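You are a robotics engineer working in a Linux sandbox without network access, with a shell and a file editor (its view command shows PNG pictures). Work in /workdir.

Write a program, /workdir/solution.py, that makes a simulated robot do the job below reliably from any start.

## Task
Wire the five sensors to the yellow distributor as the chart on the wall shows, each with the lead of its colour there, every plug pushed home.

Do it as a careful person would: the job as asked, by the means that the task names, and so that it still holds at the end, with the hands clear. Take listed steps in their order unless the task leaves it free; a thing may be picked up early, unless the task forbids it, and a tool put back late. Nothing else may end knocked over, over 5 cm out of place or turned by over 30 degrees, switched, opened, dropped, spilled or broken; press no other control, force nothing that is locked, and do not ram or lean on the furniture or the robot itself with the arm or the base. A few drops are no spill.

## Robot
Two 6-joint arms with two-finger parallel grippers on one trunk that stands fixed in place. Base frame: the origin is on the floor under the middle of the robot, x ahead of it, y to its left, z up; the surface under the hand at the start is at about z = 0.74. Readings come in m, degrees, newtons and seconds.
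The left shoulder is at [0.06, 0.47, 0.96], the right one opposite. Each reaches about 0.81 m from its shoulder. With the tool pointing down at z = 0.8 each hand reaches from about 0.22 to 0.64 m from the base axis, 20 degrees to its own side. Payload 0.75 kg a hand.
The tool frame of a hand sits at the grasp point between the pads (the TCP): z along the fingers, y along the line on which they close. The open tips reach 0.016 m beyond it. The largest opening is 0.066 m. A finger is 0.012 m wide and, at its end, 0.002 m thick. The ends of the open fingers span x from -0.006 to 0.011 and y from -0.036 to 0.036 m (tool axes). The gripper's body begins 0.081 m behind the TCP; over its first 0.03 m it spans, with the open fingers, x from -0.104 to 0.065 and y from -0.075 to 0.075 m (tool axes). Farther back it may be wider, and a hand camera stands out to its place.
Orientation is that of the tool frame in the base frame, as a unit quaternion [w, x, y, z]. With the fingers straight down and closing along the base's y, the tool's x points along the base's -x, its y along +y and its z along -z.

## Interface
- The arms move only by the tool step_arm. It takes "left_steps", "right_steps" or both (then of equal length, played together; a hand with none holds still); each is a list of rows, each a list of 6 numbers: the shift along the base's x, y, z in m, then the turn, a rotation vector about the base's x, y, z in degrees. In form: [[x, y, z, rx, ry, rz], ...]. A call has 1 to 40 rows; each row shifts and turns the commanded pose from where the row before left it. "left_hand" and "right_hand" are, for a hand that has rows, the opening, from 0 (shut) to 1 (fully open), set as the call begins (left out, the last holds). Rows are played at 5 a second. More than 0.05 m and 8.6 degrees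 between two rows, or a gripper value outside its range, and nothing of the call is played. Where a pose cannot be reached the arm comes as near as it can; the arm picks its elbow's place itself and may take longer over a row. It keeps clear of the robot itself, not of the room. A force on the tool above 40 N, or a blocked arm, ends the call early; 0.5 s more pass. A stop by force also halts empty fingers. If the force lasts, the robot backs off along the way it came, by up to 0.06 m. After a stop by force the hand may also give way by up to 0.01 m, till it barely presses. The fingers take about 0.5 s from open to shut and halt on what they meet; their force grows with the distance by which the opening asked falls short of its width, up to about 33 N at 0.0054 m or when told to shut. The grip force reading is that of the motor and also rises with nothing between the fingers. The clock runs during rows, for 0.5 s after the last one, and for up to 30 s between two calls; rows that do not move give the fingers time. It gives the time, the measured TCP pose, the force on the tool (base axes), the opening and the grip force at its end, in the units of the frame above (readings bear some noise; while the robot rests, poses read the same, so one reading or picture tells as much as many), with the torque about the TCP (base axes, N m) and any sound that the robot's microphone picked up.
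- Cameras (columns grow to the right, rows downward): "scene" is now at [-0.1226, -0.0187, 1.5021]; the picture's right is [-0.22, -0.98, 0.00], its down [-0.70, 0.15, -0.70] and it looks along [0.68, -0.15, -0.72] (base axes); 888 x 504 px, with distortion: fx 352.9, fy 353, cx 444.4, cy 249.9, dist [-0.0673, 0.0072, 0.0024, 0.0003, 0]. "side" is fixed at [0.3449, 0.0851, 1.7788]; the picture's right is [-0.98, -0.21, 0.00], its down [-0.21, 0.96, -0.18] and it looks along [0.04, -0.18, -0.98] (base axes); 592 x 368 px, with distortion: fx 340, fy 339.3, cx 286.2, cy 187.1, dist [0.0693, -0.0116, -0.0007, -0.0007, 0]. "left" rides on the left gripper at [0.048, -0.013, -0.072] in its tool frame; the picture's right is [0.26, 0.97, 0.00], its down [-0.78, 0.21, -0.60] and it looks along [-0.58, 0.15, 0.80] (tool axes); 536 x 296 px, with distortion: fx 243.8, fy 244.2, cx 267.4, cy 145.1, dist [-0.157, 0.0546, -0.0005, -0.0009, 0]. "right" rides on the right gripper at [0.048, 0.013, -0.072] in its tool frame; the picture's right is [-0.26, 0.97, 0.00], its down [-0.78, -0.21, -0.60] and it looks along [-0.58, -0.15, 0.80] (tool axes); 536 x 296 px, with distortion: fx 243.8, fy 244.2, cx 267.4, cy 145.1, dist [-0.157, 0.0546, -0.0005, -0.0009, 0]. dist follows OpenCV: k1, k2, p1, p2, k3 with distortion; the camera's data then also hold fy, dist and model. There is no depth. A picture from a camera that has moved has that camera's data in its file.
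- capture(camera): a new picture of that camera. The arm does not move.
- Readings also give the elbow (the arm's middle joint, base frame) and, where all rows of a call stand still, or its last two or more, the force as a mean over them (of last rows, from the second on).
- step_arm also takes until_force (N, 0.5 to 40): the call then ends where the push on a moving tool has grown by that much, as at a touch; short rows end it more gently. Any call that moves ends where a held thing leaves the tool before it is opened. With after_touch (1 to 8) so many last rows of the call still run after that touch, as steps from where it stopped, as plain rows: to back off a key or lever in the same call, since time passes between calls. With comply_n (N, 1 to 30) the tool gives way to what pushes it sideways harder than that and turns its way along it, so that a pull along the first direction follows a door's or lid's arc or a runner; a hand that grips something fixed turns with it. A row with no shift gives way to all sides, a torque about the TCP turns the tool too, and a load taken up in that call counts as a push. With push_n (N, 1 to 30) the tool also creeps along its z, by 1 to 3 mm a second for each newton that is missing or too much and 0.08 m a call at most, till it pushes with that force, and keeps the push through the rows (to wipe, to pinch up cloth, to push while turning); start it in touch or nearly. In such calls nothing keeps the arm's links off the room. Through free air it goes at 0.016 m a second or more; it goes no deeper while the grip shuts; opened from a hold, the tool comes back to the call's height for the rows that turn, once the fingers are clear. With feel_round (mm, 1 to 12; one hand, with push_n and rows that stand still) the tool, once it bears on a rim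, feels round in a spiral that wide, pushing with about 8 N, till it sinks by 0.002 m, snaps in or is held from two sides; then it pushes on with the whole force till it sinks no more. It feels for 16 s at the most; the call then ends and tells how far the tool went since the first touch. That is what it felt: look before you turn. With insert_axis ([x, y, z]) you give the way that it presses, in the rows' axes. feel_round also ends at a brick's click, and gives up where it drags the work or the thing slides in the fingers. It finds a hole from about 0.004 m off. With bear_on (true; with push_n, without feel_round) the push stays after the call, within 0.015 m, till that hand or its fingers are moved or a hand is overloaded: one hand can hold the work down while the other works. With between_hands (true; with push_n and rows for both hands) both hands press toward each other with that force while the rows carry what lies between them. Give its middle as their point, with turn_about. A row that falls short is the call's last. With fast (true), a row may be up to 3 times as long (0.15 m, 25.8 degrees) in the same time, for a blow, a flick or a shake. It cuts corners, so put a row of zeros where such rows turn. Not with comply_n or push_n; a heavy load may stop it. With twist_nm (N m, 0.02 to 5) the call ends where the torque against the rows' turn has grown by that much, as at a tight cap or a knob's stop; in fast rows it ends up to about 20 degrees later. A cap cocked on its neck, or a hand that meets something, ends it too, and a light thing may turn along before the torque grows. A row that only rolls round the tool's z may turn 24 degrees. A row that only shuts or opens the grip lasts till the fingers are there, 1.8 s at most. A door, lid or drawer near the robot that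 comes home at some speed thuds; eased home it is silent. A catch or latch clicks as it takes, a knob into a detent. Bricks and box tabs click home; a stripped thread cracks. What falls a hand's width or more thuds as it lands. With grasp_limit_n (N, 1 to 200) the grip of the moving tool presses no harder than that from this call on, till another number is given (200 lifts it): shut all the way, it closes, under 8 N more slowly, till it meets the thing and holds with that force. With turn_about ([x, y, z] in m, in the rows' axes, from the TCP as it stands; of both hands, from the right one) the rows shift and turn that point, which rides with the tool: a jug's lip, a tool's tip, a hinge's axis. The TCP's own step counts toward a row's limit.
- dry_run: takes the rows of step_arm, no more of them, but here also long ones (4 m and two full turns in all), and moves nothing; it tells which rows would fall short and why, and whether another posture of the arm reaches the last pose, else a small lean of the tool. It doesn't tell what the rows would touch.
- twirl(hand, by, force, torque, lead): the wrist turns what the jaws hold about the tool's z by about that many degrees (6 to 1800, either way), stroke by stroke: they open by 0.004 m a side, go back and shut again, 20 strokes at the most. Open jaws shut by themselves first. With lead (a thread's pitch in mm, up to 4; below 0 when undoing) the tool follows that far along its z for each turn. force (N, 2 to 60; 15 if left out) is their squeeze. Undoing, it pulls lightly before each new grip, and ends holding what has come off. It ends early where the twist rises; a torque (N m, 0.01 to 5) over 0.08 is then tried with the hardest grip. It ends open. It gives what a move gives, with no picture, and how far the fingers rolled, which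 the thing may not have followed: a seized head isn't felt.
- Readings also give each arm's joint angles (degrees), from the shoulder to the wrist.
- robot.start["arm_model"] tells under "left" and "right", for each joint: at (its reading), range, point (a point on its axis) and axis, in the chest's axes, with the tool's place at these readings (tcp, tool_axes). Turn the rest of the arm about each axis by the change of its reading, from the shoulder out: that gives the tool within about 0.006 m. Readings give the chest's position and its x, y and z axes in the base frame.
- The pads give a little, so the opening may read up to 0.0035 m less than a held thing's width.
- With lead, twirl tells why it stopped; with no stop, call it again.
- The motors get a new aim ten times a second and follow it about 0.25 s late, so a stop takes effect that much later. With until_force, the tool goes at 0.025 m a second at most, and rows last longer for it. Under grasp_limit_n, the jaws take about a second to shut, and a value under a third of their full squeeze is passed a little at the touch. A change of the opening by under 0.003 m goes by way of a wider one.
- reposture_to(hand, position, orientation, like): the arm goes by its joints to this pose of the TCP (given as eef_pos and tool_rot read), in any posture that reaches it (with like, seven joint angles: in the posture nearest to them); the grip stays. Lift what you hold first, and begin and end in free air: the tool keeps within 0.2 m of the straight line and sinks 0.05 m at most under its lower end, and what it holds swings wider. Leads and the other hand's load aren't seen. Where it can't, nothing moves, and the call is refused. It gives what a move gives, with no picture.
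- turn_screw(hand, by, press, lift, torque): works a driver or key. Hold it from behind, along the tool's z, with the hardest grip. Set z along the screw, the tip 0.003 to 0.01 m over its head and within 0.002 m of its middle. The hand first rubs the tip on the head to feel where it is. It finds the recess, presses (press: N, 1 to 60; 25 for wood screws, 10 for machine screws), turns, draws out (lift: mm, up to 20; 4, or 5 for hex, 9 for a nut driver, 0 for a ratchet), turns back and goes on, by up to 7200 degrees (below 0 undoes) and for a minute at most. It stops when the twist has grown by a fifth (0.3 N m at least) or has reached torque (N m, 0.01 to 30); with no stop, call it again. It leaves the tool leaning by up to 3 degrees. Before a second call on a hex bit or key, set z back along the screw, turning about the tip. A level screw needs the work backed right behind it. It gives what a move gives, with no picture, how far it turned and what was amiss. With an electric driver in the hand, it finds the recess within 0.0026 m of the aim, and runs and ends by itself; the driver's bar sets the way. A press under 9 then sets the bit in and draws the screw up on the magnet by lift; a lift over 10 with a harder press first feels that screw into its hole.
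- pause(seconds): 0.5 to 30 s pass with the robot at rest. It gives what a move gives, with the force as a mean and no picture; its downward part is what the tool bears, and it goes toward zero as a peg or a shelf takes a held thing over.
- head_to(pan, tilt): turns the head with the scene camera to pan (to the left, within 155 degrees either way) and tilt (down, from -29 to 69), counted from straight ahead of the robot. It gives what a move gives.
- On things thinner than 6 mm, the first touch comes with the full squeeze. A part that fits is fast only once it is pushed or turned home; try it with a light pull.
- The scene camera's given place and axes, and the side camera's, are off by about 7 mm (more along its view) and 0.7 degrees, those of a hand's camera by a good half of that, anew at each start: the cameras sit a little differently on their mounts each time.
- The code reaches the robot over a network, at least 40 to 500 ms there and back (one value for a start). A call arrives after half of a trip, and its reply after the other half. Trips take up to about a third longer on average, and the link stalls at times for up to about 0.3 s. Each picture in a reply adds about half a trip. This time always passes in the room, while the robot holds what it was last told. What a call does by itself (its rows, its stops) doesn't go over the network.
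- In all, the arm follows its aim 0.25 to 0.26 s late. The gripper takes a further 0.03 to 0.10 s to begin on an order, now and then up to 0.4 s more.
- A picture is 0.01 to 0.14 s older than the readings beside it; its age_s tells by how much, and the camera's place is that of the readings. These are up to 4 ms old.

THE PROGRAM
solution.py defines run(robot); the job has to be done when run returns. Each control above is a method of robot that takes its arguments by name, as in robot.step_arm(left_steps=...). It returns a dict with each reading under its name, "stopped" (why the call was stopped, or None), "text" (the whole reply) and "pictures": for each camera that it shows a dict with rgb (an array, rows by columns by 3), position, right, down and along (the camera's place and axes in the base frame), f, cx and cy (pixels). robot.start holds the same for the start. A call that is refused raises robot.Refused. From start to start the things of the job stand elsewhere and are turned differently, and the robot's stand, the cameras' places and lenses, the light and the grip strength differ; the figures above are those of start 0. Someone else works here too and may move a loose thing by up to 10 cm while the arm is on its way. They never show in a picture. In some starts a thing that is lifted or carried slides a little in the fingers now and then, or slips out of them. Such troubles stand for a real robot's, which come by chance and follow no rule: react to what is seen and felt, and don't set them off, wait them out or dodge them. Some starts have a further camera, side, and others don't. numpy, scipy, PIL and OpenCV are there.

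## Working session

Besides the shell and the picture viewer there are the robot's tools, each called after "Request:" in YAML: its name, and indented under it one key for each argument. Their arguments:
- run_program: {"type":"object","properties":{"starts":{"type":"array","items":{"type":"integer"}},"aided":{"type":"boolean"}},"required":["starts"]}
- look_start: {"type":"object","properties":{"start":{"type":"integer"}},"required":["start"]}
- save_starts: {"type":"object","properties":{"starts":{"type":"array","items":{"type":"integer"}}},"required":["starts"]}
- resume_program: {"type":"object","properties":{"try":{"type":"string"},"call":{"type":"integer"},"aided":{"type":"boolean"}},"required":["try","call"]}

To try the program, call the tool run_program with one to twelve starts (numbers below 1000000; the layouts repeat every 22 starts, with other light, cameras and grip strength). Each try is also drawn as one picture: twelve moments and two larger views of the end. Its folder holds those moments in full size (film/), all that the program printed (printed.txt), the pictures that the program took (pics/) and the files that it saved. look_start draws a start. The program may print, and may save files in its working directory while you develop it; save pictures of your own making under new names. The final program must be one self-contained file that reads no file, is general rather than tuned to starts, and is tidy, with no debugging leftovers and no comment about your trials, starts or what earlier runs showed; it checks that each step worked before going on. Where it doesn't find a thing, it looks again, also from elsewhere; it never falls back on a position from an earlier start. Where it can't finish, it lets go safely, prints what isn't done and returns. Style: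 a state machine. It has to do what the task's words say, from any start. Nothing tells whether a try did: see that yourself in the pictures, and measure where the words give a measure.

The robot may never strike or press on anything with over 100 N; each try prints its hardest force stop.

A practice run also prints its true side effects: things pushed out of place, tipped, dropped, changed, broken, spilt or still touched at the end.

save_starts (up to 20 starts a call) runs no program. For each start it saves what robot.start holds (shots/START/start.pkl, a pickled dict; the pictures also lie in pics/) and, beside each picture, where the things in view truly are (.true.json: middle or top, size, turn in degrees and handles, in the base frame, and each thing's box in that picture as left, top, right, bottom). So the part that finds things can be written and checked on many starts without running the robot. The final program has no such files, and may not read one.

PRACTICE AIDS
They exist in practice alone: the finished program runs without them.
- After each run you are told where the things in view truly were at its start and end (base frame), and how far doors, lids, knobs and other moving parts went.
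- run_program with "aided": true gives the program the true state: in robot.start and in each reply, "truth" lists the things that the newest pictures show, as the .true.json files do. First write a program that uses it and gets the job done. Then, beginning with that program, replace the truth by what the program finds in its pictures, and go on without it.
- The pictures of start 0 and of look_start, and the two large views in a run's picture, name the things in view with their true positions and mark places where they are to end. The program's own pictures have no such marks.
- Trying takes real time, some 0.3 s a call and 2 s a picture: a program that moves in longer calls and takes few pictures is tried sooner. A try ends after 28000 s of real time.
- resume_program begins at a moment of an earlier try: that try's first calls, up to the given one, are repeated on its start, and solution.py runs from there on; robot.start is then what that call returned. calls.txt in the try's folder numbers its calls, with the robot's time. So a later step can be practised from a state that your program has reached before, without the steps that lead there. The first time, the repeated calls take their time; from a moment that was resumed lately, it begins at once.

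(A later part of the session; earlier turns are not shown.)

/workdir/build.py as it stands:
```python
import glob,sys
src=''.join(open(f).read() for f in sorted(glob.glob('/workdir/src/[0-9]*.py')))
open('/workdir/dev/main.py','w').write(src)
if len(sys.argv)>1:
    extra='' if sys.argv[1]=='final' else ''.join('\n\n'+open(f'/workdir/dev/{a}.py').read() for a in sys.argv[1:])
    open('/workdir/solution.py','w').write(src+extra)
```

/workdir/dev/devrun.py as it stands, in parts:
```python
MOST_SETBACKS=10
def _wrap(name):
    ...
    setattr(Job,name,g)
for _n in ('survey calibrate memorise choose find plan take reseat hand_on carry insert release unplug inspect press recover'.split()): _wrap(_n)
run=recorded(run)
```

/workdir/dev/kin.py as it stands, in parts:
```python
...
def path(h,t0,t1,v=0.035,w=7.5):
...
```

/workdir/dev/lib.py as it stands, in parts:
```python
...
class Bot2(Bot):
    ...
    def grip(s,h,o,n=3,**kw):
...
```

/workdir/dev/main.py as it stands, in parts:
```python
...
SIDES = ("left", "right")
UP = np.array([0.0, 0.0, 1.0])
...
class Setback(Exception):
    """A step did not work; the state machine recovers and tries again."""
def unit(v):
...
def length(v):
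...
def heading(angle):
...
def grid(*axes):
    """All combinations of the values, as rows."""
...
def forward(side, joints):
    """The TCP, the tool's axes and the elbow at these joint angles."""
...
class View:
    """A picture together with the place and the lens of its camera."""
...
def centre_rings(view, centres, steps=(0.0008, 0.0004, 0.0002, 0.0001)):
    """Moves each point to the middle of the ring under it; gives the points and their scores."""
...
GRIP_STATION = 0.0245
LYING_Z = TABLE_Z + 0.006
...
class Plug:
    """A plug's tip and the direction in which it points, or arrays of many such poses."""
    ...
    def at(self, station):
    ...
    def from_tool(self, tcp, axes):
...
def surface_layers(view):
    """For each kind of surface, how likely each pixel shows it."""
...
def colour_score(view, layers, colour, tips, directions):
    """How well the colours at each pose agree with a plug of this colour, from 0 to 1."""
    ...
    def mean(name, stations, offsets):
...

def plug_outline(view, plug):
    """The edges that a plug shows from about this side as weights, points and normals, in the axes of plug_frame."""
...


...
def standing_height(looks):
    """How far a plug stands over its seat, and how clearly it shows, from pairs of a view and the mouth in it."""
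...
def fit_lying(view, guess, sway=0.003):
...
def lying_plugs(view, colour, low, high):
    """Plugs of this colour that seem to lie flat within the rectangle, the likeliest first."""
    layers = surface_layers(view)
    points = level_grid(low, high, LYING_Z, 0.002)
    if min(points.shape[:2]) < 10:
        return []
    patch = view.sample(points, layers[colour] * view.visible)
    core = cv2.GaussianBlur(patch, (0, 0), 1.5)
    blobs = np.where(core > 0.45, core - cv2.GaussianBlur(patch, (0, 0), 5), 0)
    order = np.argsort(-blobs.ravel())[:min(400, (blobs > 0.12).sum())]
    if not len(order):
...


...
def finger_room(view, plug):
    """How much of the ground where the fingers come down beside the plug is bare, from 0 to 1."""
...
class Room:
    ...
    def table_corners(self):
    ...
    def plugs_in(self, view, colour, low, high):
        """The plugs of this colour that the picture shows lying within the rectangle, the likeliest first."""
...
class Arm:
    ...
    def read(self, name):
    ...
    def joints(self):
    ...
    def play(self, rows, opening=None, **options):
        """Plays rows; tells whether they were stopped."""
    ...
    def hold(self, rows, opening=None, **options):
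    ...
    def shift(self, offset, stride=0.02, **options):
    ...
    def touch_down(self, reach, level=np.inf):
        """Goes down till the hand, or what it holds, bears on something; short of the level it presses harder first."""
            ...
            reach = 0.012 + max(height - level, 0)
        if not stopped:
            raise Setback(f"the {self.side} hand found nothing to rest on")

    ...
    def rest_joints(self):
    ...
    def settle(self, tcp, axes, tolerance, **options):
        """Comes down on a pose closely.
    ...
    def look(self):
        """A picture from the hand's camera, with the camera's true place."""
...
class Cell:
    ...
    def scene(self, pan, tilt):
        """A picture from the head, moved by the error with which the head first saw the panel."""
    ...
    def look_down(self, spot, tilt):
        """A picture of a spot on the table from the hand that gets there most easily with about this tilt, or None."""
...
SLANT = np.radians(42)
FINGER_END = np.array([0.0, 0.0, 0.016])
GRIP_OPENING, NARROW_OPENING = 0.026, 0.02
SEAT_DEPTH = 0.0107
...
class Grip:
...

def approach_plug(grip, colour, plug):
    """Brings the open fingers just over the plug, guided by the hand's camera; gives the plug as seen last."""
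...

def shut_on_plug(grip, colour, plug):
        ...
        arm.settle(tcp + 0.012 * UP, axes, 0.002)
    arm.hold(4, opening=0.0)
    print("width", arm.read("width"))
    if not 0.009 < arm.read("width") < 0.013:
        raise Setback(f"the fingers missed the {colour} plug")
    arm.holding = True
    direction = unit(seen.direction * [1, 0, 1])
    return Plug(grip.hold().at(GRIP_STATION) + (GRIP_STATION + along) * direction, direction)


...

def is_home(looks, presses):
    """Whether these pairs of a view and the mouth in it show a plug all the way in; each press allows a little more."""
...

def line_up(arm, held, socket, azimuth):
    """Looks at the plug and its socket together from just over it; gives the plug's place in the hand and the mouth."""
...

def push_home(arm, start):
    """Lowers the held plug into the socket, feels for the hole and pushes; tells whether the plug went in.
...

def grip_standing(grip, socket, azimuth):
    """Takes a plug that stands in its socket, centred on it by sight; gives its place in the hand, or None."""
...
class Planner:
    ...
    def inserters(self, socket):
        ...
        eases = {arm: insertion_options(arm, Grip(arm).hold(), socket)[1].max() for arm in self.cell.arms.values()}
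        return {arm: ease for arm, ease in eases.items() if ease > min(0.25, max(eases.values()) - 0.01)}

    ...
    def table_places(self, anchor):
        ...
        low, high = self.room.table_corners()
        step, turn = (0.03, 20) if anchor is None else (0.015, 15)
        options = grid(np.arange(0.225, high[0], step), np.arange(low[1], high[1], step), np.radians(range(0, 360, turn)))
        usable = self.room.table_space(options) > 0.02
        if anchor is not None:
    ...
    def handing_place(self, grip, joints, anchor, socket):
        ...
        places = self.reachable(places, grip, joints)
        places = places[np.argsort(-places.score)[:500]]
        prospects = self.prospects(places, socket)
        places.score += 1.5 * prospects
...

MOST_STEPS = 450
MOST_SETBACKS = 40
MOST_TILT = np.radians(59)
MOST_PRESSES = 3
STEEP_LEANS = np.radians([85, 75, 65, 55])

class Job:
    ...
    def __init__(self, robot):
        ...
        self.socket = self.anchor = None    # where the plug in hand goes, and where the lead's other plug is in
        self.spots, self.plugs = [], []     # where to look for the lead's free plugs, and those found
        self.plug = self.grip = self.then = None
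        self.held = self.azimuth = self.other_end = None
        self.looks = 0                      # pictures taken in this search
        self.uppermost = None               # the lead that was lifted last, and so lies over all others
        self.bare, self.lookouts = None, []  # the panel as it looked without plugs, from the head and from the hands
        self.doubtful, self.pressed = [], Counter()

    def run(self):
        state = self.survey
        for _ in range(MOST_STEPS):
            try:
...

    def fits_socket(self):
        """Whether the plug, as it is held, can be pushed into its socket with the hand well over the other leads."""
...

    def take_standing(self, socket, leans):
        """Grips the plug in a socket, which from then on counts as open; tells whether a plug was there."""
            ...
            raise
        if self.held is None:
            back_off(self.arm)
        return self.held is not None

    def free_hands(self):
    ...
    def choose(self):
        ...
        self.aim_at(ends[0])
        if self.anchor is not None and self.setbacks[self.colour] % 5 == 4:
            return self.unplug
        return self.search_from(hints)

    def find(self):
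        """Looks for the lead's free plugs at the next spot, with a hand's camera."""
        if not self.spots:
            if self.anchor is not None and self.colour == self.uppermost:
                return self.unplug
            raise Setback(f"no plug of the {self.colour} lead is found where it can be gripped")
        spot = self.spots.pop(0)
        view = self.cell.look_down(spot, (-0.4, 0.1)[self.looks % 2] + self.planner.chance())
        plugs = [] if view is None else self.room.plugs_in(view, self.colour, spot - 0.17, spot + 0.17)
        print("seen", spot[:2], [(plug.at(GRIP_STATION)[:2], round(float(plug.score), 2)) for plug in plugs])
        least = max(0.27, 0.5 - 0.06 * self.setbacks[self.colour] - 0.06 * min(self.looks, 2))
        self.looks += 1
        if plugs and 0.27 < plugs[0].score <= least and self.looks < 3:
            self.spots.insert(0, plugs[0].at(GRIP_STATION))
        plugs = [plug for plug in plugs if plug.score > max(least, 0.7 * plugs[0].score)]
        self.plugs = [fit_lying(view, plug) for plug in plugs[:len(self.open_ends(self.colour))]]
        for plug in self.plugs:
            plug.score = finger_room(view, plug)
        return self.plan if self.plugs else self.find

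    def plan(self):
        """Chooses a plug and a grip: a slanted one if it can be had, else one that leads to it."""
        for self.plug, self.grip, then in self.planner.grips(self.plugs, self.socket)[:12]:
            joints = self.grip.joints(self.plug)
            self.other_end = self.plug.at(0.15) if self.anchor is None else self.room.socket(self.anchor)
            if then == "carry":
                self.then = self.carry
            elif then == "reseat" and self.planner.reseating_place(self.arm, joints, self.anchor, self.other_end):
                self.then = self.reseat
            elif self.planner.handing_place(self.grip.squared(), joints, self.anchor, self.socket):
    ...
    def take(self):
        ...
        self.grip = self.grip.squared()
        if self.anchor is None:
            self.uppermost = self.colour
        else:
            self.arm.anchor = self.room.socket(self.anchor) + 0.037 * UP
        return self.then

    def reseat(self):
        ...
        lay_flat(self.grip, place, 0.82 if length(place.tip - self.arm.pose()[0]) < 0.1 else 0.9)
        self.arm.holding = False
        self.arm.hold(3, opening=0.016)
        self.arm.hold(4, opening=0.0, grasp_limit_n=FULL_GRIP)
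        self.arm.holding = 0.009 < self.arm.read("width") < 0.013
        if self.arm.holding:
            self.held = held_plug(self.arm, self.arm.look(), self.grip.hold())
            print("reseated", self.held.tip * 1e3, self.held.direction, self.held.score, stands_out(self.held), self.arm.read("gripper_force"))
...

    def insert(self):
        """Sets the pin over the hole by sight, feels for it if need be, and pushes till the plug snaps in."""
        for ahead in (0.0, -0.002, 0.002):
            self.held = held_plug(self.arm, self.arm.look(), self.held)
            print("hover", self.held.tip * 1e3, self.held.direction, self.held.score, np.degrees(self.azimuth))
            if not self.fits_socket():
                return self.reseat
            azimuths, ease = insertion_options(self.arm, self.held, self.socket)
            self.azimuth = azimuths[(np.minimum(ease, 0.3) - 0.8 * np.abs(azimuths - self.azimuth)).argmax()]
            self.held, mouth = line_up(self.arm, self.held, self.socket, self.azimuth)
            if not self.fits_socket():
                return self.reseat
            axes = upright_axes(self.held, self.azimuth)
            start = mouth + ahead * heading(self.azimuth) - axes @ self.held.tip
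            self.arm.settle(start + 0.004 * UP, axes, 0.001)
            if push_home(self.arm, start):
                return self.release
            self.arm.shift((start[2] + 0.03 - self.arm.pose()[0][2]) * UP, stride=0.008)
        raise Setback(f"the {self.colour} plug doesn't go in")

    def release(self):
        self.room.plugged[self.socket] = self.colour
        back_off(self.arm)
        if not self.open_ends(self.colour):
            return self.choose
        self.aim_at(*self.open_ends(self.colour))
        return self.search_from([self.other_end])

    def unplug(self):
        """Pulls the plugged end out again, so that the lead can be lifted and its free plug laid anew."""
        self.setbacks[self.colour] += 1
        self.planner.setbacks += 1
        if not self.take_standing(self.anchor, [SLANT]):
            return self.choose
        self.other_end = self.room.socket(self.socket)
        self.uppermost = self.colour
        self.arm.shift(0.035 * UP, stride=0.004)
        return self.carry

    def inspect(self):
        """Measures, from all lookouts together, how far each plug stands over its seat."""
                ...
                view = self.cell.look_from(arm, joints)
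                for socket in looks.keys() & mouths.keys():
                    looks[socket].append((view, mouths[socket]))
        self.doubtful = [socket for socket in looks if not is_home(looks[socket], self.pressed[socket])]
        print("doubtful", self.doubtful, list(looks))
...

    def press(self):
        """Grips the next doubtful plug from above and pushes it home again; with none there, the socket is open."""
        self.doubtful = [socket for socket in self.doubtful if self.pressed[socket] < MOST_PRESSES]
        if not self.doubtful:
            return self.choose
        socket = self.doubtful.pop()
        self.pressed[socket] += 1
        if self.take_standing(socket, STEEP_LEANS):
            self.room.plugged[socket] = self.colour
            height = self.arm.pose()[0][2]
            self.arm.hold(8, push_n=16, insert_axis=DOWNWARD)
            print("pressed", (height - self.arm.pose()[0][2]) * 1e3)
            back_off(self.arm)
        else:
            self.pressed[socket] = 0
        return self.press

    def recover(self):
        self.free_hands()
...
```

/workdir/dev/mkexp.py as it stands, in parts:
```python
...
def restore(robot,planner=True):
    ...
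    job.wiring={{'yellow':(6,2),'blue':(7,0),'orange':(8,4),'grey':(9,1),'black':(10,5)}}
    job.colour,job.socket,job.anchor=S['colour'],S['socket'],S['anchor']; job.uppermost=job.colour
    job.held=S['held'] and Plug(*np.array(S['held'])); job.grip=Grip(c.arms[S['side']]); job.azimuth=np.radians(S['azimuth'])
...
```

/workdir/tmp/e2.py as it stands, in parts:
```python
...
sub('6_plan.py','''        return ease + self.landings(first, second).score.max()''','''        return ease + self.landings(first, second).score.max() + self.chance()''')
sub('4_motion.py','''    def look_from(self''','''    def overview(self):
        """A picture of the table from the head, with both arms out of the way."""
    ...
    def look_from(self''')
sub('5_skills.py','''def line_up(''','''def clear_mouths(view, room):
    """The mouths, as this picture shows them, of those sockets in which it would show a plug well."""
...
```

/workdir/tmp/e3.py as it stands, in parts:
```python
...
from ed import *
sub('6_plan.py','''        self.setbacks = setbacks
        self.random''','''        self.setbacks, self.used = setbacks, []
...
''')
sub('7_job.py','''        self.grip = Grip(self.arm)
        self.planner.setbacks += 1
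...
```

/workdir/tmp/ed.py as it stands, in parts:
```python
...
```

View /workdir/tmp/v.png

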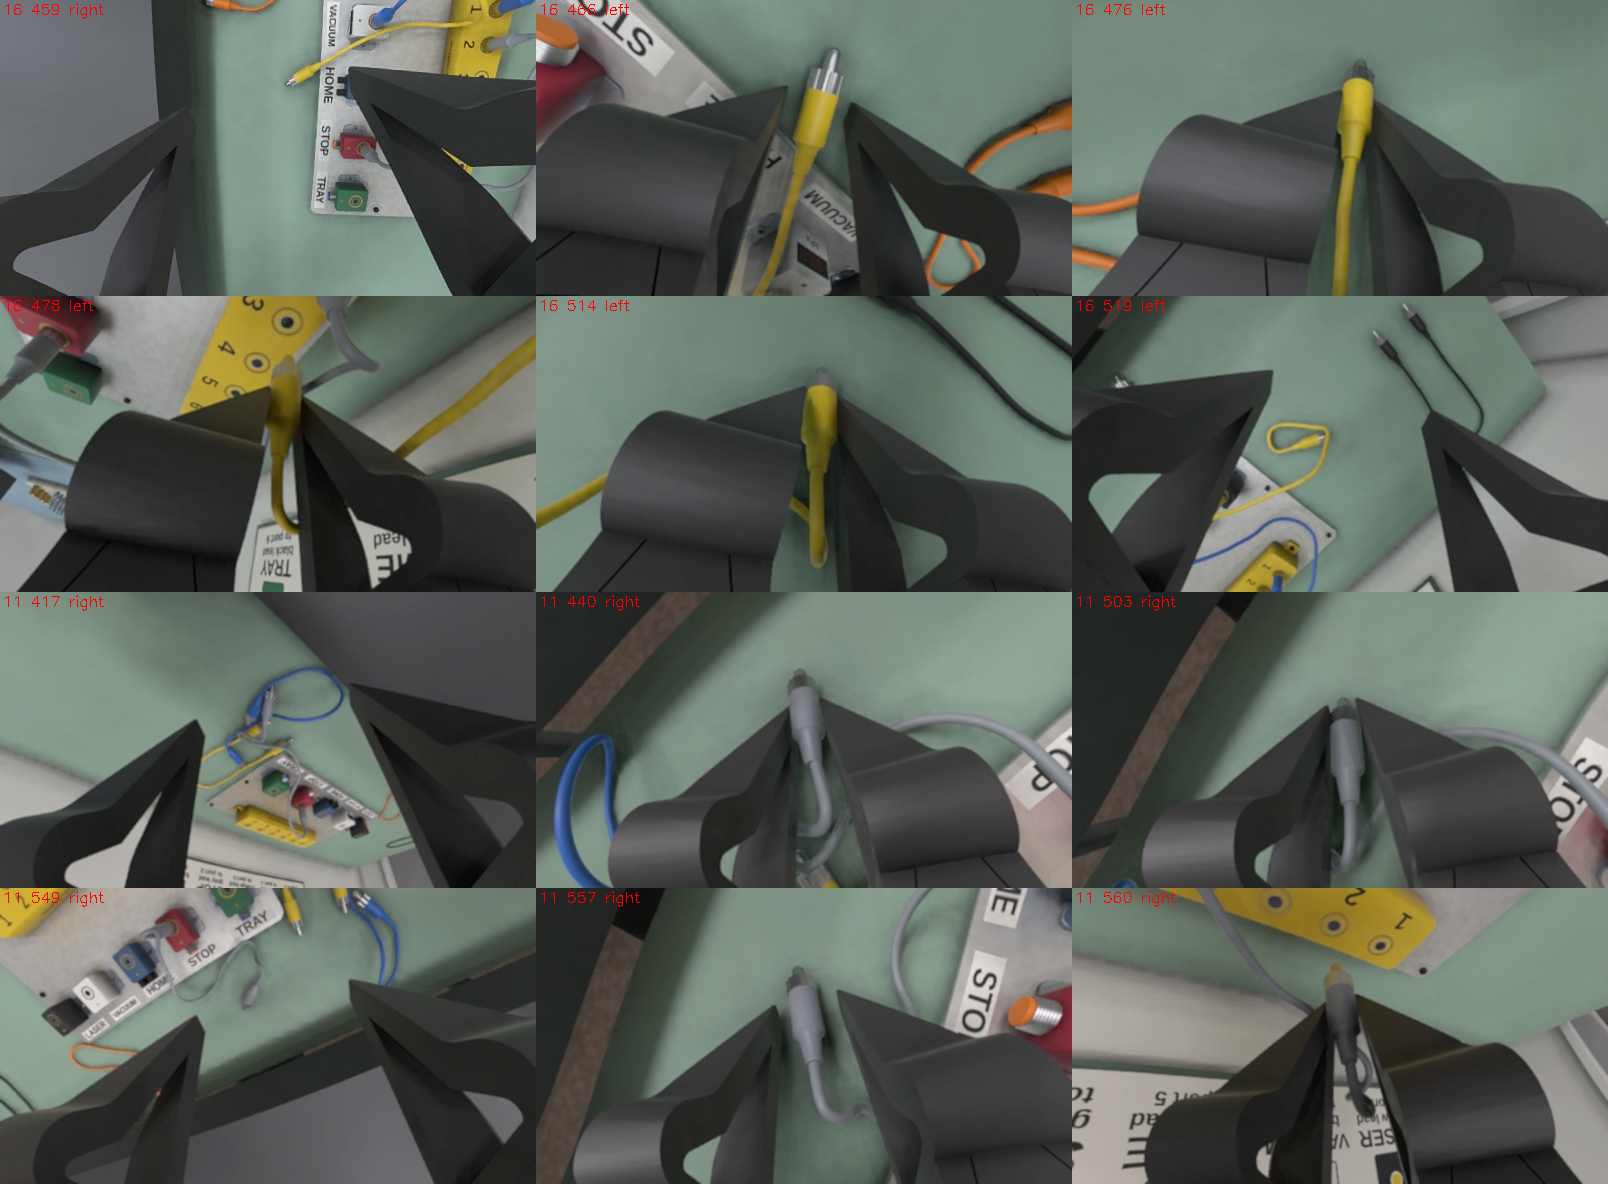

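```bash
cd /workdir; cat > tmp/e1.py <<'E'
import sys; sys.path.insert(0,'/workdir/tmp')
from ed import *
# ---- plugs
sub('3_plugs.py','''def plug_outline(view, plug):''','''def tint(view, colour, plug):
    return colour_score(view, surface_layers(view), colour, plug.tip[None], plug.direction[None])[0]


def plug_outline(view, plug):''')
# ---- motion
sub('4_motion.py','''        if not stopped:
            raise Setback(f"the {self.side} hand found nothing to rest on")''','''        if not stopped and before - height > 0.002:
            raise Setback(f"the {self.side} hand found nothing to rest on")''')
# ---- skills
sub('5_skills.py','GRIP_OPENING, NARROW_OPENING = 0.026, 0.02','GRIP_OPENING, NARROW_OPENING, LOOSE_OPENING = 0.026, 0.02, 0.016')
sub('5_skills.py','''    layers = surface_layers(view)
    tints = [colour_score(view, layers, colour, plug.tip[None], plug.direction[None])[0] for plug in plugs]
    print("near", [(round(float(plug.score), 2), round(float(tint), 2)) for plug, tint in zip(plugs, tints)])
    best = np.argmax([plug.score + 2 * tint for plug, tint in zip(plugs, tints)])
    if tints[best] < 0.15:
        raise Setback(f"the {colour} plug is not where it was expected")
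    return plugs[best]
''','''    best = max(plugs, key=lambda plug: plug.score + 2 * tint(view, colour, plug))
    print("near", len(plugs), best.score, tint(view, colour, best))
    if tint(view, colour, best) < 0.15:
        raise Setback(f"the {colour} plug is not where it was expected")
    return best


def plugs_round(room, view, colour, spot):
    """The plugs of this colour that seem to lie round the spot, the likeliest first; over 1, a score is certain."""
    plugs = [fit_lying(view, guess) for guess in room.plugs_in(view, colour, spot - 0.17, spot + 0.17)[:3]
             if guess.score > 0.2]
    for plug in plugs:
        plug.score = tint(view, colour, plug) / {"grey": 0.35, "orange": 0.52}.get(colour, 0.45)
    return sorted(plugs, key=lambda plug: -plug.score)
''')
sub('5_skills.py','''    arm.hold(4, opening=0.0)
    print("width", arm.read("width"))
    if not 0.009 < arm.read("width") < 0.013:
        raise Setback(f"the fingers missed the {colour} plug")
    arm.holding = True
    direction = unit(seen.direction * [1, 0, 1])
    return Plug(grip.hold().at(GRIP_STATION) + (GRIP_STATION + along) * direction, direction)
''','''    if not shut(arm):
        raise Setback(f"the fingers missed the {colour} plug")
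    direction = unit(seen.direction * [1, 0, 1])
    return Plug(grip.hold().at(GRIP_STATION) + (GRIP_STATION + along) * direction, direction)


def grip_anew(grip):
    """Loosens the fingers so that the plug drops flat, follows it if it slides, and shuts them; tells if they hold it."""
    arm = grip.arm
    arm.holding = False
    arm.hold(4, opening=LOOSE_OPENING)
    for _ in range(3):
        view, aim = arm.look(), grip.aim().from_tool(*arm.pose())
        fits = [fit_lying(view, Plug(aim.at(back), aim.direction)) for back in np.linspace(-0.027, 0.027, 7)]
        plug = max(fits, key=lambda plug: plug.score - 5 * length(plug.tip - aim.tip))
        slide = (plug.tip - aim.tip) @ aim.direction
        print("slide", slide * 1e3, plug.score)
        if abs(slide) < 0.004:
            break
        arm.shift(slide * aim.direction + 0.003 * UP, stride=0.005)
        arm.touch_down(0.012)
    return shut(arm)
''')
sub('5_skills.py','''def approach_plug(grip, colour, plug):''','''def shut(arm, widest=0.013):
    """Shuts the fingers hard; tells whether a plug is between them."""
    arm.hold(4, opening=0.0, grasp_limit_n=FULL_GRIP)
    print("width", arm.read("width"))
    arm.holding = 0.009 < arm.read("width") < widest
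    return arm.holding


def approach_plug(grip, colour, plug):''')
between('5_skills.py','def is_home(','def line_up(','''def is_home(looks, colour, presses):
    """Whether these pairs of a view and the mouth in it show a plug all the way in; each press allows a little more."""
    if not looks:
        return presses > 0
    height, clearness = standing_height(looks)
    emptiness = np.mean([centre_rings(view, mouth[None], [0.0004])[1][0] for view, mouth in looks])
    print("   standing", colour, looks[0][1][:2], len(looks), height * 1e3, clearness, emptiness)
    return (emptiness < 0.46 and clearness > (0.93 if colour == "grey" else 1.1) - 0.1 * presses
            and height < 0.0013 + 0.0004 * presses)


''')
between('5_skills.py','def push_home(','def grip_standing(','''def push_down(arm, rows):
    """Pushes the held plug down, and a little backward, since the push bends a slanted hand forward."""
    fingers = arm.pose()[1][:, 2]
    arm.hold(rows, push_n=16, insert_axis=unit(0.8 * fingers[2] * fingers * [1, 1, 0] - UP).tolist())


def push_home(arm, start):
    """Lowers the held plug into the socket, feels for the hole and pushes; tells whether the plug snapped in.

    The start is the TCP at which the plug's tip is at the socket's mouth.
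    """
    sounds, first = arm.cell.sounds, len(arm.cell.sounds)

    def depth():
        print("  depth", (arm.pose()[0] - start) * 1e3, arm.read("contact_force"))
        return (start - arm.pose()[0])[2]

    def snapped():
        return sounds[first:][-1:] == ["snap"]

    arm.shift(-0.016 * UP, stride=0.003, until_force=5)
    arm.hold(3, push_n=10, feel_round=2 if depth() > 0.003 else 4, insert_axis=DOWNWARD)
    if snapped() or depth() > 0.0025 and length((start - arm.pose()[0])[:2]) < 0.007:
        push_down(arm, 6)
    return depth() > SEAT_DEPTH / 2 and snapped()


def brush_socket(arm, start, axes):
    """Winds the held plug's pin outward from the start, just over the socket's top, to push a cable off it."""
    arm.settle(start + 0.001 * UP, axes, 0.001)
    angles = np.radians(np.arange(0, 781, 20))
    spiral = np.minimum(0.0014 * angles, 0.01)[:, None] * heading(angles)
    arm.play(np.c_[np.diff(spiral, axis=0), np.zeros((len(angles) - 1, 3))])
    print("brushed", (arm.pose()[0] - start) * 1e3, arm.read("contact_force"))
    arm.shift(0.025 * UP, stride=0.008)


''')
sub('5_skills.py','''    arm.hold(4, opening=0.0)
    print("width", arm.read("width"))
    arm.holding = 0.009 < arm.read("width") < 0.016
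    return held if arm.holding else None''','''    return held if shut(arm, 0.016) else None''')
# ---- plan
sub('6_plan.py','min(0.25, max(eases.values()) - 0.01)','min(0.15, max(eases.values()) - 0.01)')
sub('6_plan.py','''        step, turn = (0.03, 20) if anchor is None else (0.015, 15)
        options = grid(np.arange(0.225, high[0], step), np.arange(low[1], high[1], step), np.radians(range(0, 360, turn)))
''','''        step = 0.02 if anchor is None else 0.015
        options = grid(np.arange(0.225, high[0], step), np.arange(low[1], high[1], step), np.radians(range(0, 360, 15)))
''')
sub('6_plan.py','''        places = places[np.argsort(-places.score)[:500]]
''','')
# ---- job
f='7_job.py'
sub(f,'''MOST_STEPS = 450
MOST_SETBACKS = 40
MOST_TILT = np.radians(59)
MOST_PRESSES = 3
''','''MOST_STEPS = 500
MOST_SETBACKS = 60
MOST_PRESSES = 3
PATIENCE = 4
LEAST_TILT, MOST_TILT = np.radians([30, 59])
''')
between(f,'        self.spots, self.plugs = [], []','    def run(self):','''        self.spots, self.plugs = [], []     # where to look for the lead's free plugs, and those found
        self.unsure = []                    # what may be such a plug, but doesn't show well
        self.plug = self.grip = self.then = None
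        self.held = self.azimuth = self.other_end = None
        self.looks = self.misses = 0        # pictures taken in this search, and pushes that failed with this plug
        self.unplug_at = {}                 # after how many setbacks a half-finished lead is begun anew
        self.uppermost = None               # the lead that was lifted last, and so lies over all others
        self.bare, self.lookouts = None, []  # the panel as it looked without plugs, from the head and from the hands
        self.doubtful, self.pressed = [], Counter()

''')
between(f,'    def fits_socket(self):','    def take_standing(','''    def note_hold(self):
        """Notes that the plug is in the hand, with the rest of its lead loose or plugged in."""
        self.misses = 0
        if self.anchor is None:
            self.uppermost = self.colour
        else:
            self.arm.anchor = self.room.socket(self.anchor) + 0.037 * UP

    def fits_socket(self):
        """Whether the plug, as it is held, can be pushed into its socket with the hand well over the other leads."""
        return (0.017 < stands_out(self.held) < 0.034 and LEAST_TILT < np.arcsin(self.held.direction[0]) < MOST_TILT
                and insertion_options(self.arm, self.held, self.socket)[1].max() > -0.2)

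    def lined_up(self):
        """Brings the plug over its socket; gives the pose that sets its tip on the mouth, or None if it is held badly."""
        self.held = held_plug(self.arm, self.arm.look(), self.held)
        print("hover", self.held.tip * 1e3, self.held.direction, self.held.score, np.degrees(self.azimuth))
        if self.fits_socket():
            azimuths, ease = insertion_options(self.arm, self.held, self.socket)
            self.azimuth = azimuths[(np.minimum(ease, 0.3) - 0.8 * np.abs(azimuths - self.azimuth)).argmax()]
            self.held, mouth = line_up(self.arm, self.held, self.socket, self.azimuth)
            if self.fits_socket():
                axes = upright_axes(self.held, self.azimuth)
                return mouth - axes @ self.held.tip, axes
        self.setbacks[self.colour] += 1
        return None

    def search_from(self, hints):
        """Sets the search going: first where the free plugs are thought to be, then all over the table."""
        low, high = self.room.table_corners()
        spots = grid([0.26, high[0] - 0.09], np.linspace(low[1] + 0.14, high[1] - 0.11, 6), [LYING_Z])
        if self.anchor is not None:
            if self.setbacks[self.colour] >= self.unplug_at[self.colour]:
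                return self.unplug
            spots = spots[length(spots - self.room.socket(self.anchor)) < 0.33]
        centre = hints[0] if hints else self.room.socket(self.socket)
        self.spots = hints + sorted(spots, key=lambda spot: length(spot - centre))
        self.unsure, self.looks = [], 0
        return self.find

''')
sub(f,'''        if self.held is None:
            back_off(self.arm)
        return self.held is not None
''','''        self.other_end = self.room.socket(socket if self.anchor is None else self.anchor)
        if self.held is None:
            self.pressed[socket] = 0
            back_off(self.arm)
        return self.held is not None

    def pull(self, socket):
        """Pulls the plug out of a socket; tells whether one was there."""
        if not self.take_standing(socket, [SLANT]):
            return False
        self.note_hold()
        self.arm.shift(0.035 * UP, stride=0.004)
        return True
''')
sub(f,'''        if self.anchor is not None and self.setbacks[self.colour] % 5 == 4:
            return self.unplug
''','')
between(f,'    def find(self):','    def plan(self):','''    def find(self):
        """Looks for the lead's free plugs at the next spot; one that doesn't show well is tried after all spots."""
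        if not self.spots:
            return self.guess
        spot, wanted = self.spots.pop(0), len(self.open_ends(self.colour))
        view = self.cell.look_down(spot, (-0.4, 0.1)[self.looks % 2] + self.planner.chance())
        self.looks += 1
        seen = [] if view is None else plugs_round(self.room, view, self.colour, spot)
        print("seen", spot[:2], [(plug.at(GRIP_STATION)[:2], round(float(plug.score), 2)) for plug in seen])
        self.plugs = [replace(plug, score=finger_room(view, plug)) for plug in seen[:wanted] if plug.score > 1]
        if len(self.plugs) == wanted:
            self.spots, self.unsure = self.spots[:max(3 - self.looks, 0)], []
        elif not self.plugs and seen and seen[0].score > 0.55:
            self.unsure.append(seen[0])
            if self.looks < 3:
                self.spots.insert(0, seen[0].at(GRIP_STATION))
        return self.plan if self.plugs else self.find

    def guess(self):
        """Goes for the likeliest of what may be a plug; failing that, begins a half-finished lead anew."""
        if self.unsure:
            self.plugs = [replace(max(self.unsure, key=lambda plug: plug.score + self.planner.chance()), score=0.5)]
            self.unsure = []
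            return self.plan
        if self.anchor is not None and self.colour == self.uppermost:
            return self.unplug
        raise Setback(f"no plug of the {self.colour} lead is found where it can be gripped")

''')
sub(f,'''        if self.anchor is None:
            self.uppermost = self.colour
        else:
            self.arm.anchor = self.room.socket(self.anchor) + 0.037 * UP
        return self.then
''','''        self.note_hold()
        return self.then
''')
sub(f,'''        self.arm.holding = False
        self.arm.hold(3, opening=0.016)
        self.arm.hold(4, opening=0.0, grasp_limit_n=FULL_GRIP)
        self.arm.holding = 0.009 < self.arm.read("width") < 0.013
        if self.arm.holding:
''','''        if grip_anew(self.grip):
''')
between(f,'    def insert(self):','    def inspect(self):','''    def insert(self):
        """Sets the pin over the hole by sight, feels for it if need be, and pushes till the plug snaps in."""
        pose = self.lined_up()
        if pose is None:
            return self.reseat
        start = pose[0] + (0.0, 0.0, -0.002, 0.0, 0.002)[self.misses] * heading(self.azimuth)
        self.arm.settle(start + 0.004 * UP, pose[1], 0.001)
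        if push_home(self.arm, start):
            return self.release
        self.arm.shift((start[2] + 0.03 - self.arm.pose()[0][2]) * UP, stride=0.008)
        self.misses += 1
        if self.misses == 5:
            raise Setback(f"the {self.colour} plug doesn't go in")
        self.planner.setbacks += 1
        return self.carry if self.misses == 3 else self.brush

    def brush(self):
        """Clears the socket of any cable that would get under the plug."""
        pose = self.lined_up()
        if pose is None:
            return self.reseat
        brush_socket(self.arm, *pose)
        return self.insert

    def release(self):
        self.room.plugged[self.socket] = self.colour
        self.unplug_at[self.colour] = self.setbacks[self.colour] + PATIENCE
        back_off(self.arm)
        if not self.open_ends(self.colour):
            return self.choose
        self.aim_at(*self.open_ends(self.colour))
        return self.search_from([self.other_end])

    def unplug(self):
        """Pulls the plugged end out again, so that the lead can be lifted and its free plug laid anew."""
        self.setbacks[self.colour] += 1
        self.planner.setbacks += 1
        self.unplug_at[self.colour] = self.setbacks[self.colour] + PATIENCE
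        return self.carry if self.pull(self.anchor) else self.choose

''')
sub(f,'''if not is_home(looks[socket], self.pressed[socket])]''','''
                         if not is_home(looks[socket], self.room.plugged[socket], self.pressed[socket])]''')
sub(f,'for socket in looks \n','for socket in looks\n')
between(f,'    def press(self):','    def recover(self):','''    def press(self):
        """Grips the next doubtful plug from above and pushes it home again; in the end it is plugged in anew."""
        self.doubtful = [socket for socket in self.doubtful if self.pressed[socket] < MOST_PRESSES]
        if not self.doubtful:
            return self.choose
        socket = self.doubtful.pop()
        self.pressed[socket] += 1
        if self.pressed[socket] == MOST_PRESSES:
            return self.brush if self.pull(socket) else self.choose
        if self.take_standing(socket, STEEP_LEANS):
            self.room.plugged[socket] = self.colour
            height = self.arm.pose()[0][2]
            push_down(self.arm, 8)
            print("pressed", (height - self.arm.pose()[0][2]) * 1e3)
            back_off(self.arm)
        return self.press

''')
E
python tmp/e1.py && sed -i 's/^MOST_SETBACKS=10/MOST_SETBACKS=30/; s/choose find plan take reseat hand_on carry insert release/choose find guess plan take reseat hand_on carry insert brush release/' dev/devrun.py && python build.py && python -m pyflakes dev/main.py; cat tmp/mock.py | head -60; cat tmp/q8.py
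```

```text
"kinematic stand-in that only serves to catch Python errors"
import sys; sys.path.insert(0,'/workdir/tmp'); sys.path.insert(0,'/workdir/dev')
from a2 import *
import time
run='016_start13'; shots,log,extra=load(run)
class Mock:
    Refused=KeyError
    def __init__(s): s.start=dict(shots[-1]['readings']); s.r=dict(s.start); s.n=0
    def step_arm(s,**k):
        s.n+=1; side='left' if 'left_steps' in k else 'right'; sg=np.array([-1,1,1,-1,1,-1]) if side=='left' else np.ones(6)
        q=np.radians(np.delete(s.r[side+'_joint angles'],2)*sg); tcp,ax,_=forward(side,q)
        for row in k[side+'_steps']: tcp=tcp+row[:3]; ax=Rotation.from_rotvec(row[3:],degrees=True).as_matrix()@ax
        q=inverse(side,tcp,ax); assert np.isfinite(q).all()
        s.r=dict(s.r); s.r[side+'_joint angles']=np.insert(np.degrees(q)*sg,2,0); s.r[side+'_eef_pos']=tcp; s.r['stopped']=None
        if side+'_hand' in k: s.r[side+'_width']=max(k[side+'_hand']*0.066,0.011)
        return s.r
    def head_to(s,**k): return s.r
    def capture(s,camera):
        sh=[x for x in shots if x['cam']==camera][3 if camera!='scene' else 1]; p=pic(sh['file'])
        if camera!='scene':
            c2,_=mkcell(extra,1e9); goto(c2,sh); pl,tu=c2.arms[camera].mount(View(p)); sg=np.array([-1,1,1,-1,1,-1]) if camera=='left' else np.ones(6)
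            tcp,ax,_=forward(camera,np.radians(np.delete(s.r[camera+'_joint angles'],2)*sg)); p['position']=tcp+ax@pl; p['right'],p['down'],p['along']=(ax@tu).T
        return {'pictures':{camera:p}}
job=Job(Mock()); c,_=mkcell(extra,1e9); job.cell.calibration=c.calibration; job.cell.room=c.room; c.room.plugged={}
job.wiring={'yellow':(6,2),'blue':(7,0),'orange':(8,4),'grey':(9,1),'black':(10,5)}
t=time.time(); print(job.memorise().__name__, job.choose().__name__, job.colour, job.socket,time.time()-t)
job.lookouts=[(a,j,{k:c.room.socket(k) for k in range(11)}) for a,j,m in job.lookouts][:3]
c.room.plugged={s:k for k,v in job.wiring.items() for s in v}
st=job.inspect(); print(time.time()-t)
while st==job.press: st=st()
print(st.__name__,job.cell.robot.n,time.time()-t)
import sys,glob,time; sys.path.insert(0,'/workdir/tmp'); sys.path.insert(0,'/workdir/dev')
from a2 import *
res=[]
for d in sorted(glob.glob(f'/workdir/runs/{sys.argv[1]}_start*')):
    run=d.split('/')[-1]
    shots,log,extra=load(run); by={s['i']:s for s in shots}
    for i,txt in events(run,'seen'):
        if i not in by or by[i]['cam']=='scene': continue
        s=by[i]; c,st=mkcell(extra,i-1); goto(c,s); arm=c.arms[s['cam']]; view=arm.look(); col=st[2]
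        spot=np.r_[nums(txt)[:2],LYING_Z]
        if run.endswith('t15') and i>520: continue
        try: plugs=c.room.plugs_in(view,col,spot-0.17,spot+0.17)
        except Setback: continue
        T=[np.array(x['centre']) for j in range(max(0,i-3),i) for x in log[j][2].get('truth') or [] if x['name']==col+' plug']
        layers=surface_layers(view)
        for p in plugs:
            if p.score<0.2: continue
            f=fit_lying(view,p); dist=min([length((t-f.at(0.023))[:2]) for t in T]+[1])
            tint=colour_score(view,layers,col,f.tip[None],f.direction[None])[0]
            res.append((run,i,col,float(p.score),float(f.score),float(tint),float(dist),float(length(f.tip-view.position))))
pickle.dump(res,open(f'/workdir/tmp/q8_{sys.argv[1]}.pkl','wb'))
python3.13: No module named pyflakes
```

```bash
cd /workdir; export OMP_NUM_THREADS=1; nproc; sed -i "s/    job.colour,job.socket,job.anchor=S/    job.unplug_at={{k:4 for k in job.wiring}}\n    job.colour,job.socket,job.anchor=S/" dev/mkexp.py; cat > tmp/q13.py <<'E'
import sys,glob,time; sys.path.insert(0,'/workdir/tmp'); sys.path.insert(0,'/workdir/dev')
from a2 import *
from multiprocessing import Pool
def one(d):
    run=d.split('/')[-1]; res=[]
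    shots,log,extra=load(run); by={s['i']:s for s in shots}
    for i,txt in events(run,'seen'):
        if i not in by or by[i]['cam']=='scene': continue
        s=by[i]; c,st=mkcell(extra,i-1); goto(c,s); arm=c.arms[s['cam']]; view=arm.look(); col=st[2]
        spot=np.r_[nums(txt)[:2],LYING_Z]
        if run.endswith('t15') and i>520: continue
        t=time.time()
        try: plugs=plugs_round(c.room,view,col,spot)
        except Setback: continue
        T=[np.array(x['centre']) for j in range(max(0,i-3),i) for x in log[j][2].get('truth') or [] if x['name']==col+' plug']
        res.append((run,i,col,st[4],[(round(float(f.score),2),min([length((t-f.at(0.023))[:2]) for t in T]+[1])<0.02) for f in plugs],time.time()-t))
    return res
R=sum(Pool(4).map(one,sorted(glob.glob(f'/workdir/runs/{sys.argv[1]}_start*'))),[])
print(len(R),np.mean([r[-1] for r in R]))
print('false sure',[(r[0][9:],r[1],r[2],r[4]) for r in R if any(s>1 and not ok for s,ok in r[4])])
print('true best but unsure',[(r[0][9:],r[1],r[2],r[4][0][0]) for r in R if r[4] and r[4][0][1] and r[4][0][0]<=1])
print('false unsure',[(r[0][9:],r[1],r[2],r[4][0][0]) for r in R if r[4] and not r[4][0][1] and 0.55<r[4][0][0]<=1])
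print('true sure',sum(bool(r[4]) and r[4][0][1] and r[4][0][0]>1 for r in R))
E
time python tmp/q13.py 018 2>&1 | sed 's/np\.\(True\|False\)_/\1/g' | cut -c1-2500
```

```text
1
263 0.5823596294388571
false sure [('16', 345, 'grey', [(1.09, False), (0.6, False), (0.52, False)])]
true best but unsure [('10', 205, 'grey', 0.31), ('11', 146, 'grey', 0.59), ('11', 276, 'grey', 0.58), ('11', 303, 'grey', 0.27), ('11', 417, 'grey', 0.81), ('11', 549, 'grey', 0.41), ('13', 249, 'yellow', 0.49), ('15', 105, 'blue', 0.2), ('15', 168, 'grey', 0.69), ('15', 483, 'orange', 0.43), ('16', 391, 'grey', 0.69), ('16', 394, 'grey', 0.78), ('16', 519, 'yellow', 0.78), ('16', 522, 'yellow', 0.68), ('16', 543, 'yellow', 0.71), ('16', 564, 'yellow', 0.53), ('2', 166, 'blue', 0.8), ('8', 295, 'yellow', 0.68), ('9', 170, 'blue', 0.7), ('9', 310, 'yellow', 0.42), ('9', 313, 'yellow', 1.0)]
false unsure [('13', 214, 'yellow', 0.6), ('15', 423, 'orange', 0.81), ('15', 426, 'orange', 0.69), ('15', 429, 'orange', 0.75), ('15', 432, 'orange', 0.67), ('15', 474, 'orange', 0.83), ('15', 492, 'orange', 0.77), ('16', 137, 'blue', 0.89), ('16', 269, 'grey', 0.81), ('16', 277, 'grey', 0.57), ('16', 352, 'grey', 0.67), ('4', 260, 'grey', 0.61), ('9', 159, 'blue', 0.57)]
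true sure 169
real	0m43.494s
user	1m13.434s
sys	0m9.356s
```

```bash
cd /workdir; export OMP_NUM_THREADS=1; grep -nE "Setback|take|hand on|seen" runs/018_start15/log.txt | awk -F'[][ ]' '$2>=410' | cut -c1-190 | head -24; cat tmp/a2.py
```

```text
243:[423 800] seen [0.35 0.077] [(([0.352, 0.078]), 0.54), (([0.34 , 0.074]), 0.46), (([0.362, 0.085]), 0.41), (([0.279, 0.074]), 0.22)]
246:[426 809] seen [0.335 0.072] [(([0.357, 0.08 ]), 0.5), (([0.345, 0.077]), 0.41), (([0.366, 0.09 ]), 0.31), (([0.335, 0.075]), 0.28)]
249:[429 819] seen [ 0.522 -0.031] [(([0.363, 0.078]), 0.45), (([0.353, 0.073]), 0.32), (([0.37 , 0.087]), 0.32), (([0.433, 0.021]), 0.26)]
252:[432 828] seen [0.26 0.155] [(([0.207, 0.129]), 0.52), (([0.353, 0.078]), 0.5), (([0.203, 0.083]), 0.48), (([0.364, 0.086]), 0.37)]
255:[435 837] seen [ 0.26 -0.003] [(([0.211, 0.13 ]), 0.72), (([0.207, 0.084]), 0.65), (([0.355, 0.076]), 0.5), (([0.281, 0.072]), 0.37)]
258:[438 848] seen [0.448 0.155] [(([0.294, 0.131]), 0.18), (([0.31 , 0.133]), 0.18)]
260:[441 854] seen [ 0.448 -0.003] [(([0.353, 0.074]), 0.29), (([0.432, 0.022]), 0.23), (([0.286, 0.074]), 0.22), (([0.363, 0.079]), 0.14)]
262:[444 858] seen [0.26 0.313] []
264:[448 868] seen [ 0.26 -0.16] []
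266:[452 875] seen [0.448 0.313] []
268:[456 882] seen [ 0.448 -0.16 ] [(([ 0.429, -0.2 ]), 0.22)]
270:[459 886] seen [ 0.26 -0.318] []
272:[462 890] seen [ 0.448 -0.318] []
274:[465 894] seen [ 0.26 -0.475] []
276:[468 898] seen [ 0.448 -0.475] []
278:[468 898] Setback: no plug of the orange lead is found where it can be gripped.
284:[474 911] seen [0.35 0.077] [(([0.352, 0.077]), 0.57), (([0.34 , 0.074]), 0.44), (([0.362, 0.085]), 0.42), (([0.287, 0.074]), 0.22)]
287:[477 920] seen [0.335 0.072] [(([0.211, 0.128]), 0.71), (([0.353, 0.08 ]), 0.55), (([0.341, 0.075]), 0.41), (([0.362, 0.086]), 0.36)]
290:[480 930] seen [ 0.522 -0.029] [(([0.432, 0.021]), 0.27)]
292:[483 934] seen [0.26 0.155] [(([0.207, 0.129]), 0.51), (([0.203, 0.083]), 0.48), (([0.349, 0.076]), 0.35), (([0.227, 0.124]), 0.2)]
295:[486 944] seen [ 0.26 -0.003] [(([0.211, 0.13 ]), 0.72), (([0.205, 0.084]), 0.6), (([0.355, 0.076]), 0.52), (([0.283, 0.072]), 0.38)]
298:[489 957] seen [0.448 0.155] [(([0.322, 0.137]), 0.17), (([0.31 , 0.135]), 0.15), (([0.288, 0.133]), 0.14), (([0.3 , 0.129]), 0.13)]
300:[492 963] seen [ 0.448 -0.003] [(([0.36, 0.08]), 0.5), (([0.35 , 0.075]), 0.42), (([0.366, 0.09 ]), 0.27), (([0.285, 0.074]), 0.21)]
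303:[495 974] seen [0.26 0.313] []
import sys; sys.path.insert(0,'/workdir/dev')
from replay import *
import main,re
from main import *
def mkcell(extra,i):
    st=[s for s in extra['states'] if s[0]<=i][-1]
    c=Cell.__new__(Cell); c.arms={s:Arm(c,s) for s in SIDES}; c.calibration=Calibration(np.zeros(2),0.); c.calibration.values=st[6]; c.calibration.guess=extra['guess']; c.sounds=[]
    c.room=Room(c.calibration,*extra['room']); c.room.plugged=st[5]
    return c,st
def events(run,key):
    out=[]
    for l in open(f'/workdir/runs/{run}/log.txt'):
        m=re.match(r'\[(\d+) \d+\] +'+key+' (.*)',l)
        if m: out.append((int(m[1]),m[2]))
    return out
def nums(s): return np.array([float(x) for x in re.findall(r'-?\d+\.?\d*(?:e-?\d+)?',s)])
if __name__=='__main__':
    run=sys.argv[1]; want=[int(a) for a in sys.argv[2:]]
    shots,log,extra=load(run); by={s['i']:s for s in shots}
    ims=[]
    hov=events(run,'hover')
    for i in want:
        s=by[i]; c,st=mkcell(extra,i); goto(c,s); arm=c.arms[s['cam']]; v=arm.look()
        h=nums([e for e in hov if e[0]<=i][-1][1]); held=Plug(h[:3]/1e3,unit(h[3:6]))
        p=held.from_tool(*arm.pose())
        print(i,(p.tip-c.room.socket(st[3]))*1e3,p.direction)
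        im=draw(v,p,size=110,scale=4,text=str(i)); ims.append(im)
    cv2.imwrite('/workdir/tmp/v.png',np.vstack([np.hstack(ims[k:k+3]) for k in range(0,len(ims),3)]))
```

```bash
cd /workdir; export OMP_NUM_THREADS=1; python - <<'E'
import sys; sys.path.insert(0,'/workdir/tmp')
from ed import *
sub('7_job.py','seen[0].score > 0.55','seen[0].score > 0.4')
E
python build.py; cat > tmp/q14.py <<'E'
import sys,glob,time; sys.path.insert(0,'/workdir/tmp'); sys.path.insert(0,'/workdir/dev')
from a2 import *
run='018_start15'; shots,log,extra=load(run); by={s['i']:s for s in shots}
i=435; s=by[i]; c,st=mkcell(extra,i-1); goto(c,s); view=c.arms[s['cam']].look(); col=st[2]
sc=[x for x in shots if x['cam']=='scene' and x['i']<i][-1]
job=Job.__new__(Job); job.cell=c; job.colour,job.socket,job.anchor=st[2:5]; job.planner=Planner(c,View(pic(sc['file'])),col,0)
seen=plugs_round(c.room,view,col,np.array([0.26,0,LYING_Z])); print(seen)
job.plugs=[replace(p,score=finger_room(view,p)) for p in seen[:2]]
t=time.time(); print([(g.arm.side,round(g.lean,2),g.flipped,g.skew,th) for p,g,th in job.planner.grips(job.plugs,job.socket)[:12]],time.time()-t)
t=time.time(); print(job.plan().__name__,job.grip.arm.side,job.grip.lean,job.grip.flipped,job.then.__name__,time.time()-t)
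t=time.time(); print(job.planner.handing_place(job.grip.squared(),job.grip.joints(job.plug),None,job.socket),time.time()-t)
t=time.time(); print(job.planner.reseating_place(job.arm,job.grip.joints(job.plug),None,job.other_end),time.time()-t)
for sock in (8,4):
  for side in SIDES:
    g=Grip(c.arms[side],0.09); t=time.time(); print(sock,side,job.planner.handing_place(g,g.arm.rest_joints(),None,sock),time.time()-t)
E
python tmp/q14.py 2>&1 | cut -c1-900
```

```text
[Plug(tip=array([0.19, 0.13, 0.74]), direction=array([-0.98,  0.16, -0.1 ]), score=np.float32(1.0771872)), Plug(tip=array([0.18, 0.09, 0.74]), direction=array([-0.99,  0.12, -0.07]), score=np.float32(0.94330287)), Plug(tip=array([0.35, 0.06, 0.76]), direction=array([-0.31, -0.89,  0.33]), score=np.float32(0.6872586))]
[('left', np.float64(0.73), False, 0, 'carry'), ('left', np.float64(0.73), False, 0.25, 'carry'), ('left', np.float64(0.73), False, 0.48, 'carry'), ('left', 0.44, False, 0, 'reseat'), ('left', 0.44, False, 0.25, 'reseat'), ('left', 0.44, False, 0.48, 'reseat'), ('left', 0.44, False, 0.25, 'reseat'), ('left', 0.44, False, 0.48, 'reseat'), ('left', 0.44, True, 0, 'hand on'), ('left', np.float64(0.73), True, 0, 'hand on'), ('left', 0.44, True, 0, 'hand on'), ('left', 0.44, True, -0.25, 'hand on')] 0.1724085807800293
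take left 0.7330382858376184 False carry 0.1714017391204834
Plug(tip=array([0.25, 0.16, 0.75]), direction=array([-0.5 , -0.87,  0.  ]), score=np.float64(4.637639323722584)) 2.7887227535247803
Plug(tip=array([0.3 , 0.27, 0.75]), direction=array([-0.26,  0.97,  0.  ]), score=np.float64(0.4579096677625552)) 0.6617093086242676
8 left Plug(tip=array([0.27, 0.28, 0.75]), direction=array([-0.71,  0.71,  0.  ]), score=np.float64(4.687977307427932)) 3.4564626216888428
8 right Plug(tip=array([ 0.36, -0.52,  0.75]), direction=array([-0.26, -0.97,  0.  ]), score=np.float64(5.271430674754987)) 3.325716495513916
4 left Plug(tip=array([0.27, 0.28, 0.75]), direction=array([-0.71,  0.71,  0.  ]), score=np.float64(4.680995551579857)) 3.6676175594329834
4 right Plug(tip=array([ 0.36, -0.52,  0.75]), direction=array([-0.26, -0.97,  0.  ]), score=np.float64(5.271430674754987)) 3.2047171592712402
```

```bash
cd /workdir; export OMP_NUM_THREADS=1; cat > dev/exp5.py <<'E'
def exp(robot):
    job=restore(robot); c=job.cell; job.bare=c.scene(-6,48)
    def go(state,until):
        while state.__name__ not in until:
            print('==',state.__name__); state=state(); print('   ',ht(job)); tr('t',job.colour)
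        return state
    st=go(job.brush,('release',)); job.room.plugged[job.socket]=job.colour; back_off(job.arm); print(ht(job))
    job.doubtful=[job.socket]; job.pressed[job.socket]=2
    st=go(job.press,('find',)); st=go(st,('reseat','carry','hand_on'))
    st=go(job.reseat,('carry','find'))
run=recorded(exp)
E
python dev/mkexp.py exp5 15/90 14/88 2/93
```

```text
15/90 (90, 'insert', 'blue', 7, None, {}) left
14/88 (88, 'insert', 'blue', 7, None, {}) left
2/93 (93, 'insert', 'blue', 7, None, {}) left
```

Request:
resume_program:
  try: "018_start2"
  call: 93
  aided: true

```text
start 2: the program ran to its end; ended at 369 s after 86 calls; force stops 0; side effects: wp blue lead b is still touched; picture: runs/022_start2/film.png
truly, at the start (base frame, m): yellow lead middle [0.31, -0.335, 0.746]; yellow plug middle [0.229, -0.271, 0.746], turned -99.0 degrees; yellow plug middle [0.222, -0.316, 0.746], turned -99.0 degrees; blue lead middle [0.455, 0.129, 0.743]; blue plug middle [0.36, 0.162, 0.746], turned -96.0 degrees; blue plug middle [0.355, 0.117, 0.746], turned -96.0 degrees; orange lead middle [0.49, 0.004, 0.743]; orange plug middle [0.419, 0.062, 0.746], turned -130.0 degrees; orange plug middle [0.39, 0.026, 0.746], turned -130.0 degrees; grey lead middle [0.329, -0.406, 0.743]; grey plug middle [0.232, -0.431, 0.746], turned -63.0 degrees; grey plug middle [0.254, -0.472, 0.746], turned -63.0 degrees; black lead middle [0.326, 0.1, 0.743]; black plug middle [0.229, 0.12, 0.746], turned -89.0 degrees; black plug middle [0.23, 0.074, 0.746], turned -89.0 degrees
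truly, at the end (base frame, m): yellow lead middle [0.31, -0.335, 0.746]; yellow plug middle [0.229, -0.271, 0.746], turned -99.0 degrees; yellow plug middle [0.222, -0.316, 0.746], turned -99.0 degrees; blue lead middle [0.325, -0.14, 0.772]; blue plug middle [0.368, -0.126, 0.79], turned -135.0 degrees; blue plug middle [0.245, -0.097, 0.749], turned -46.0 degrees; orange lead middle [0.49, 0.004, 0.743]; orange plug middle [0.419, 0.062, 0.746], turned -130.0 degrees; orange plug middle [0.39, 0.026, 0.746], turned -130.0 degrees; grey lead middle [0.329, -0.406, 0.743]; grey plug middle [0.232, -0.431, 0.746], turned -63.0 degrees; grey plug middle [0.254, -0.472, 0.746], turned -63.0 degrees; black lead middle [0.326, 0.099, 0.743]; black plug middle [0.229, 0.12, 0.746], turned -89.0 degrees; black plug middle [0.23, 0.074, 0.746], turned -89.0 degrees
truly, parts that move: door turns from 0 (shut) to 100 (open) degrees: 0 at the start, 0 to 0 on the way, 0 at the end
CRASH
```

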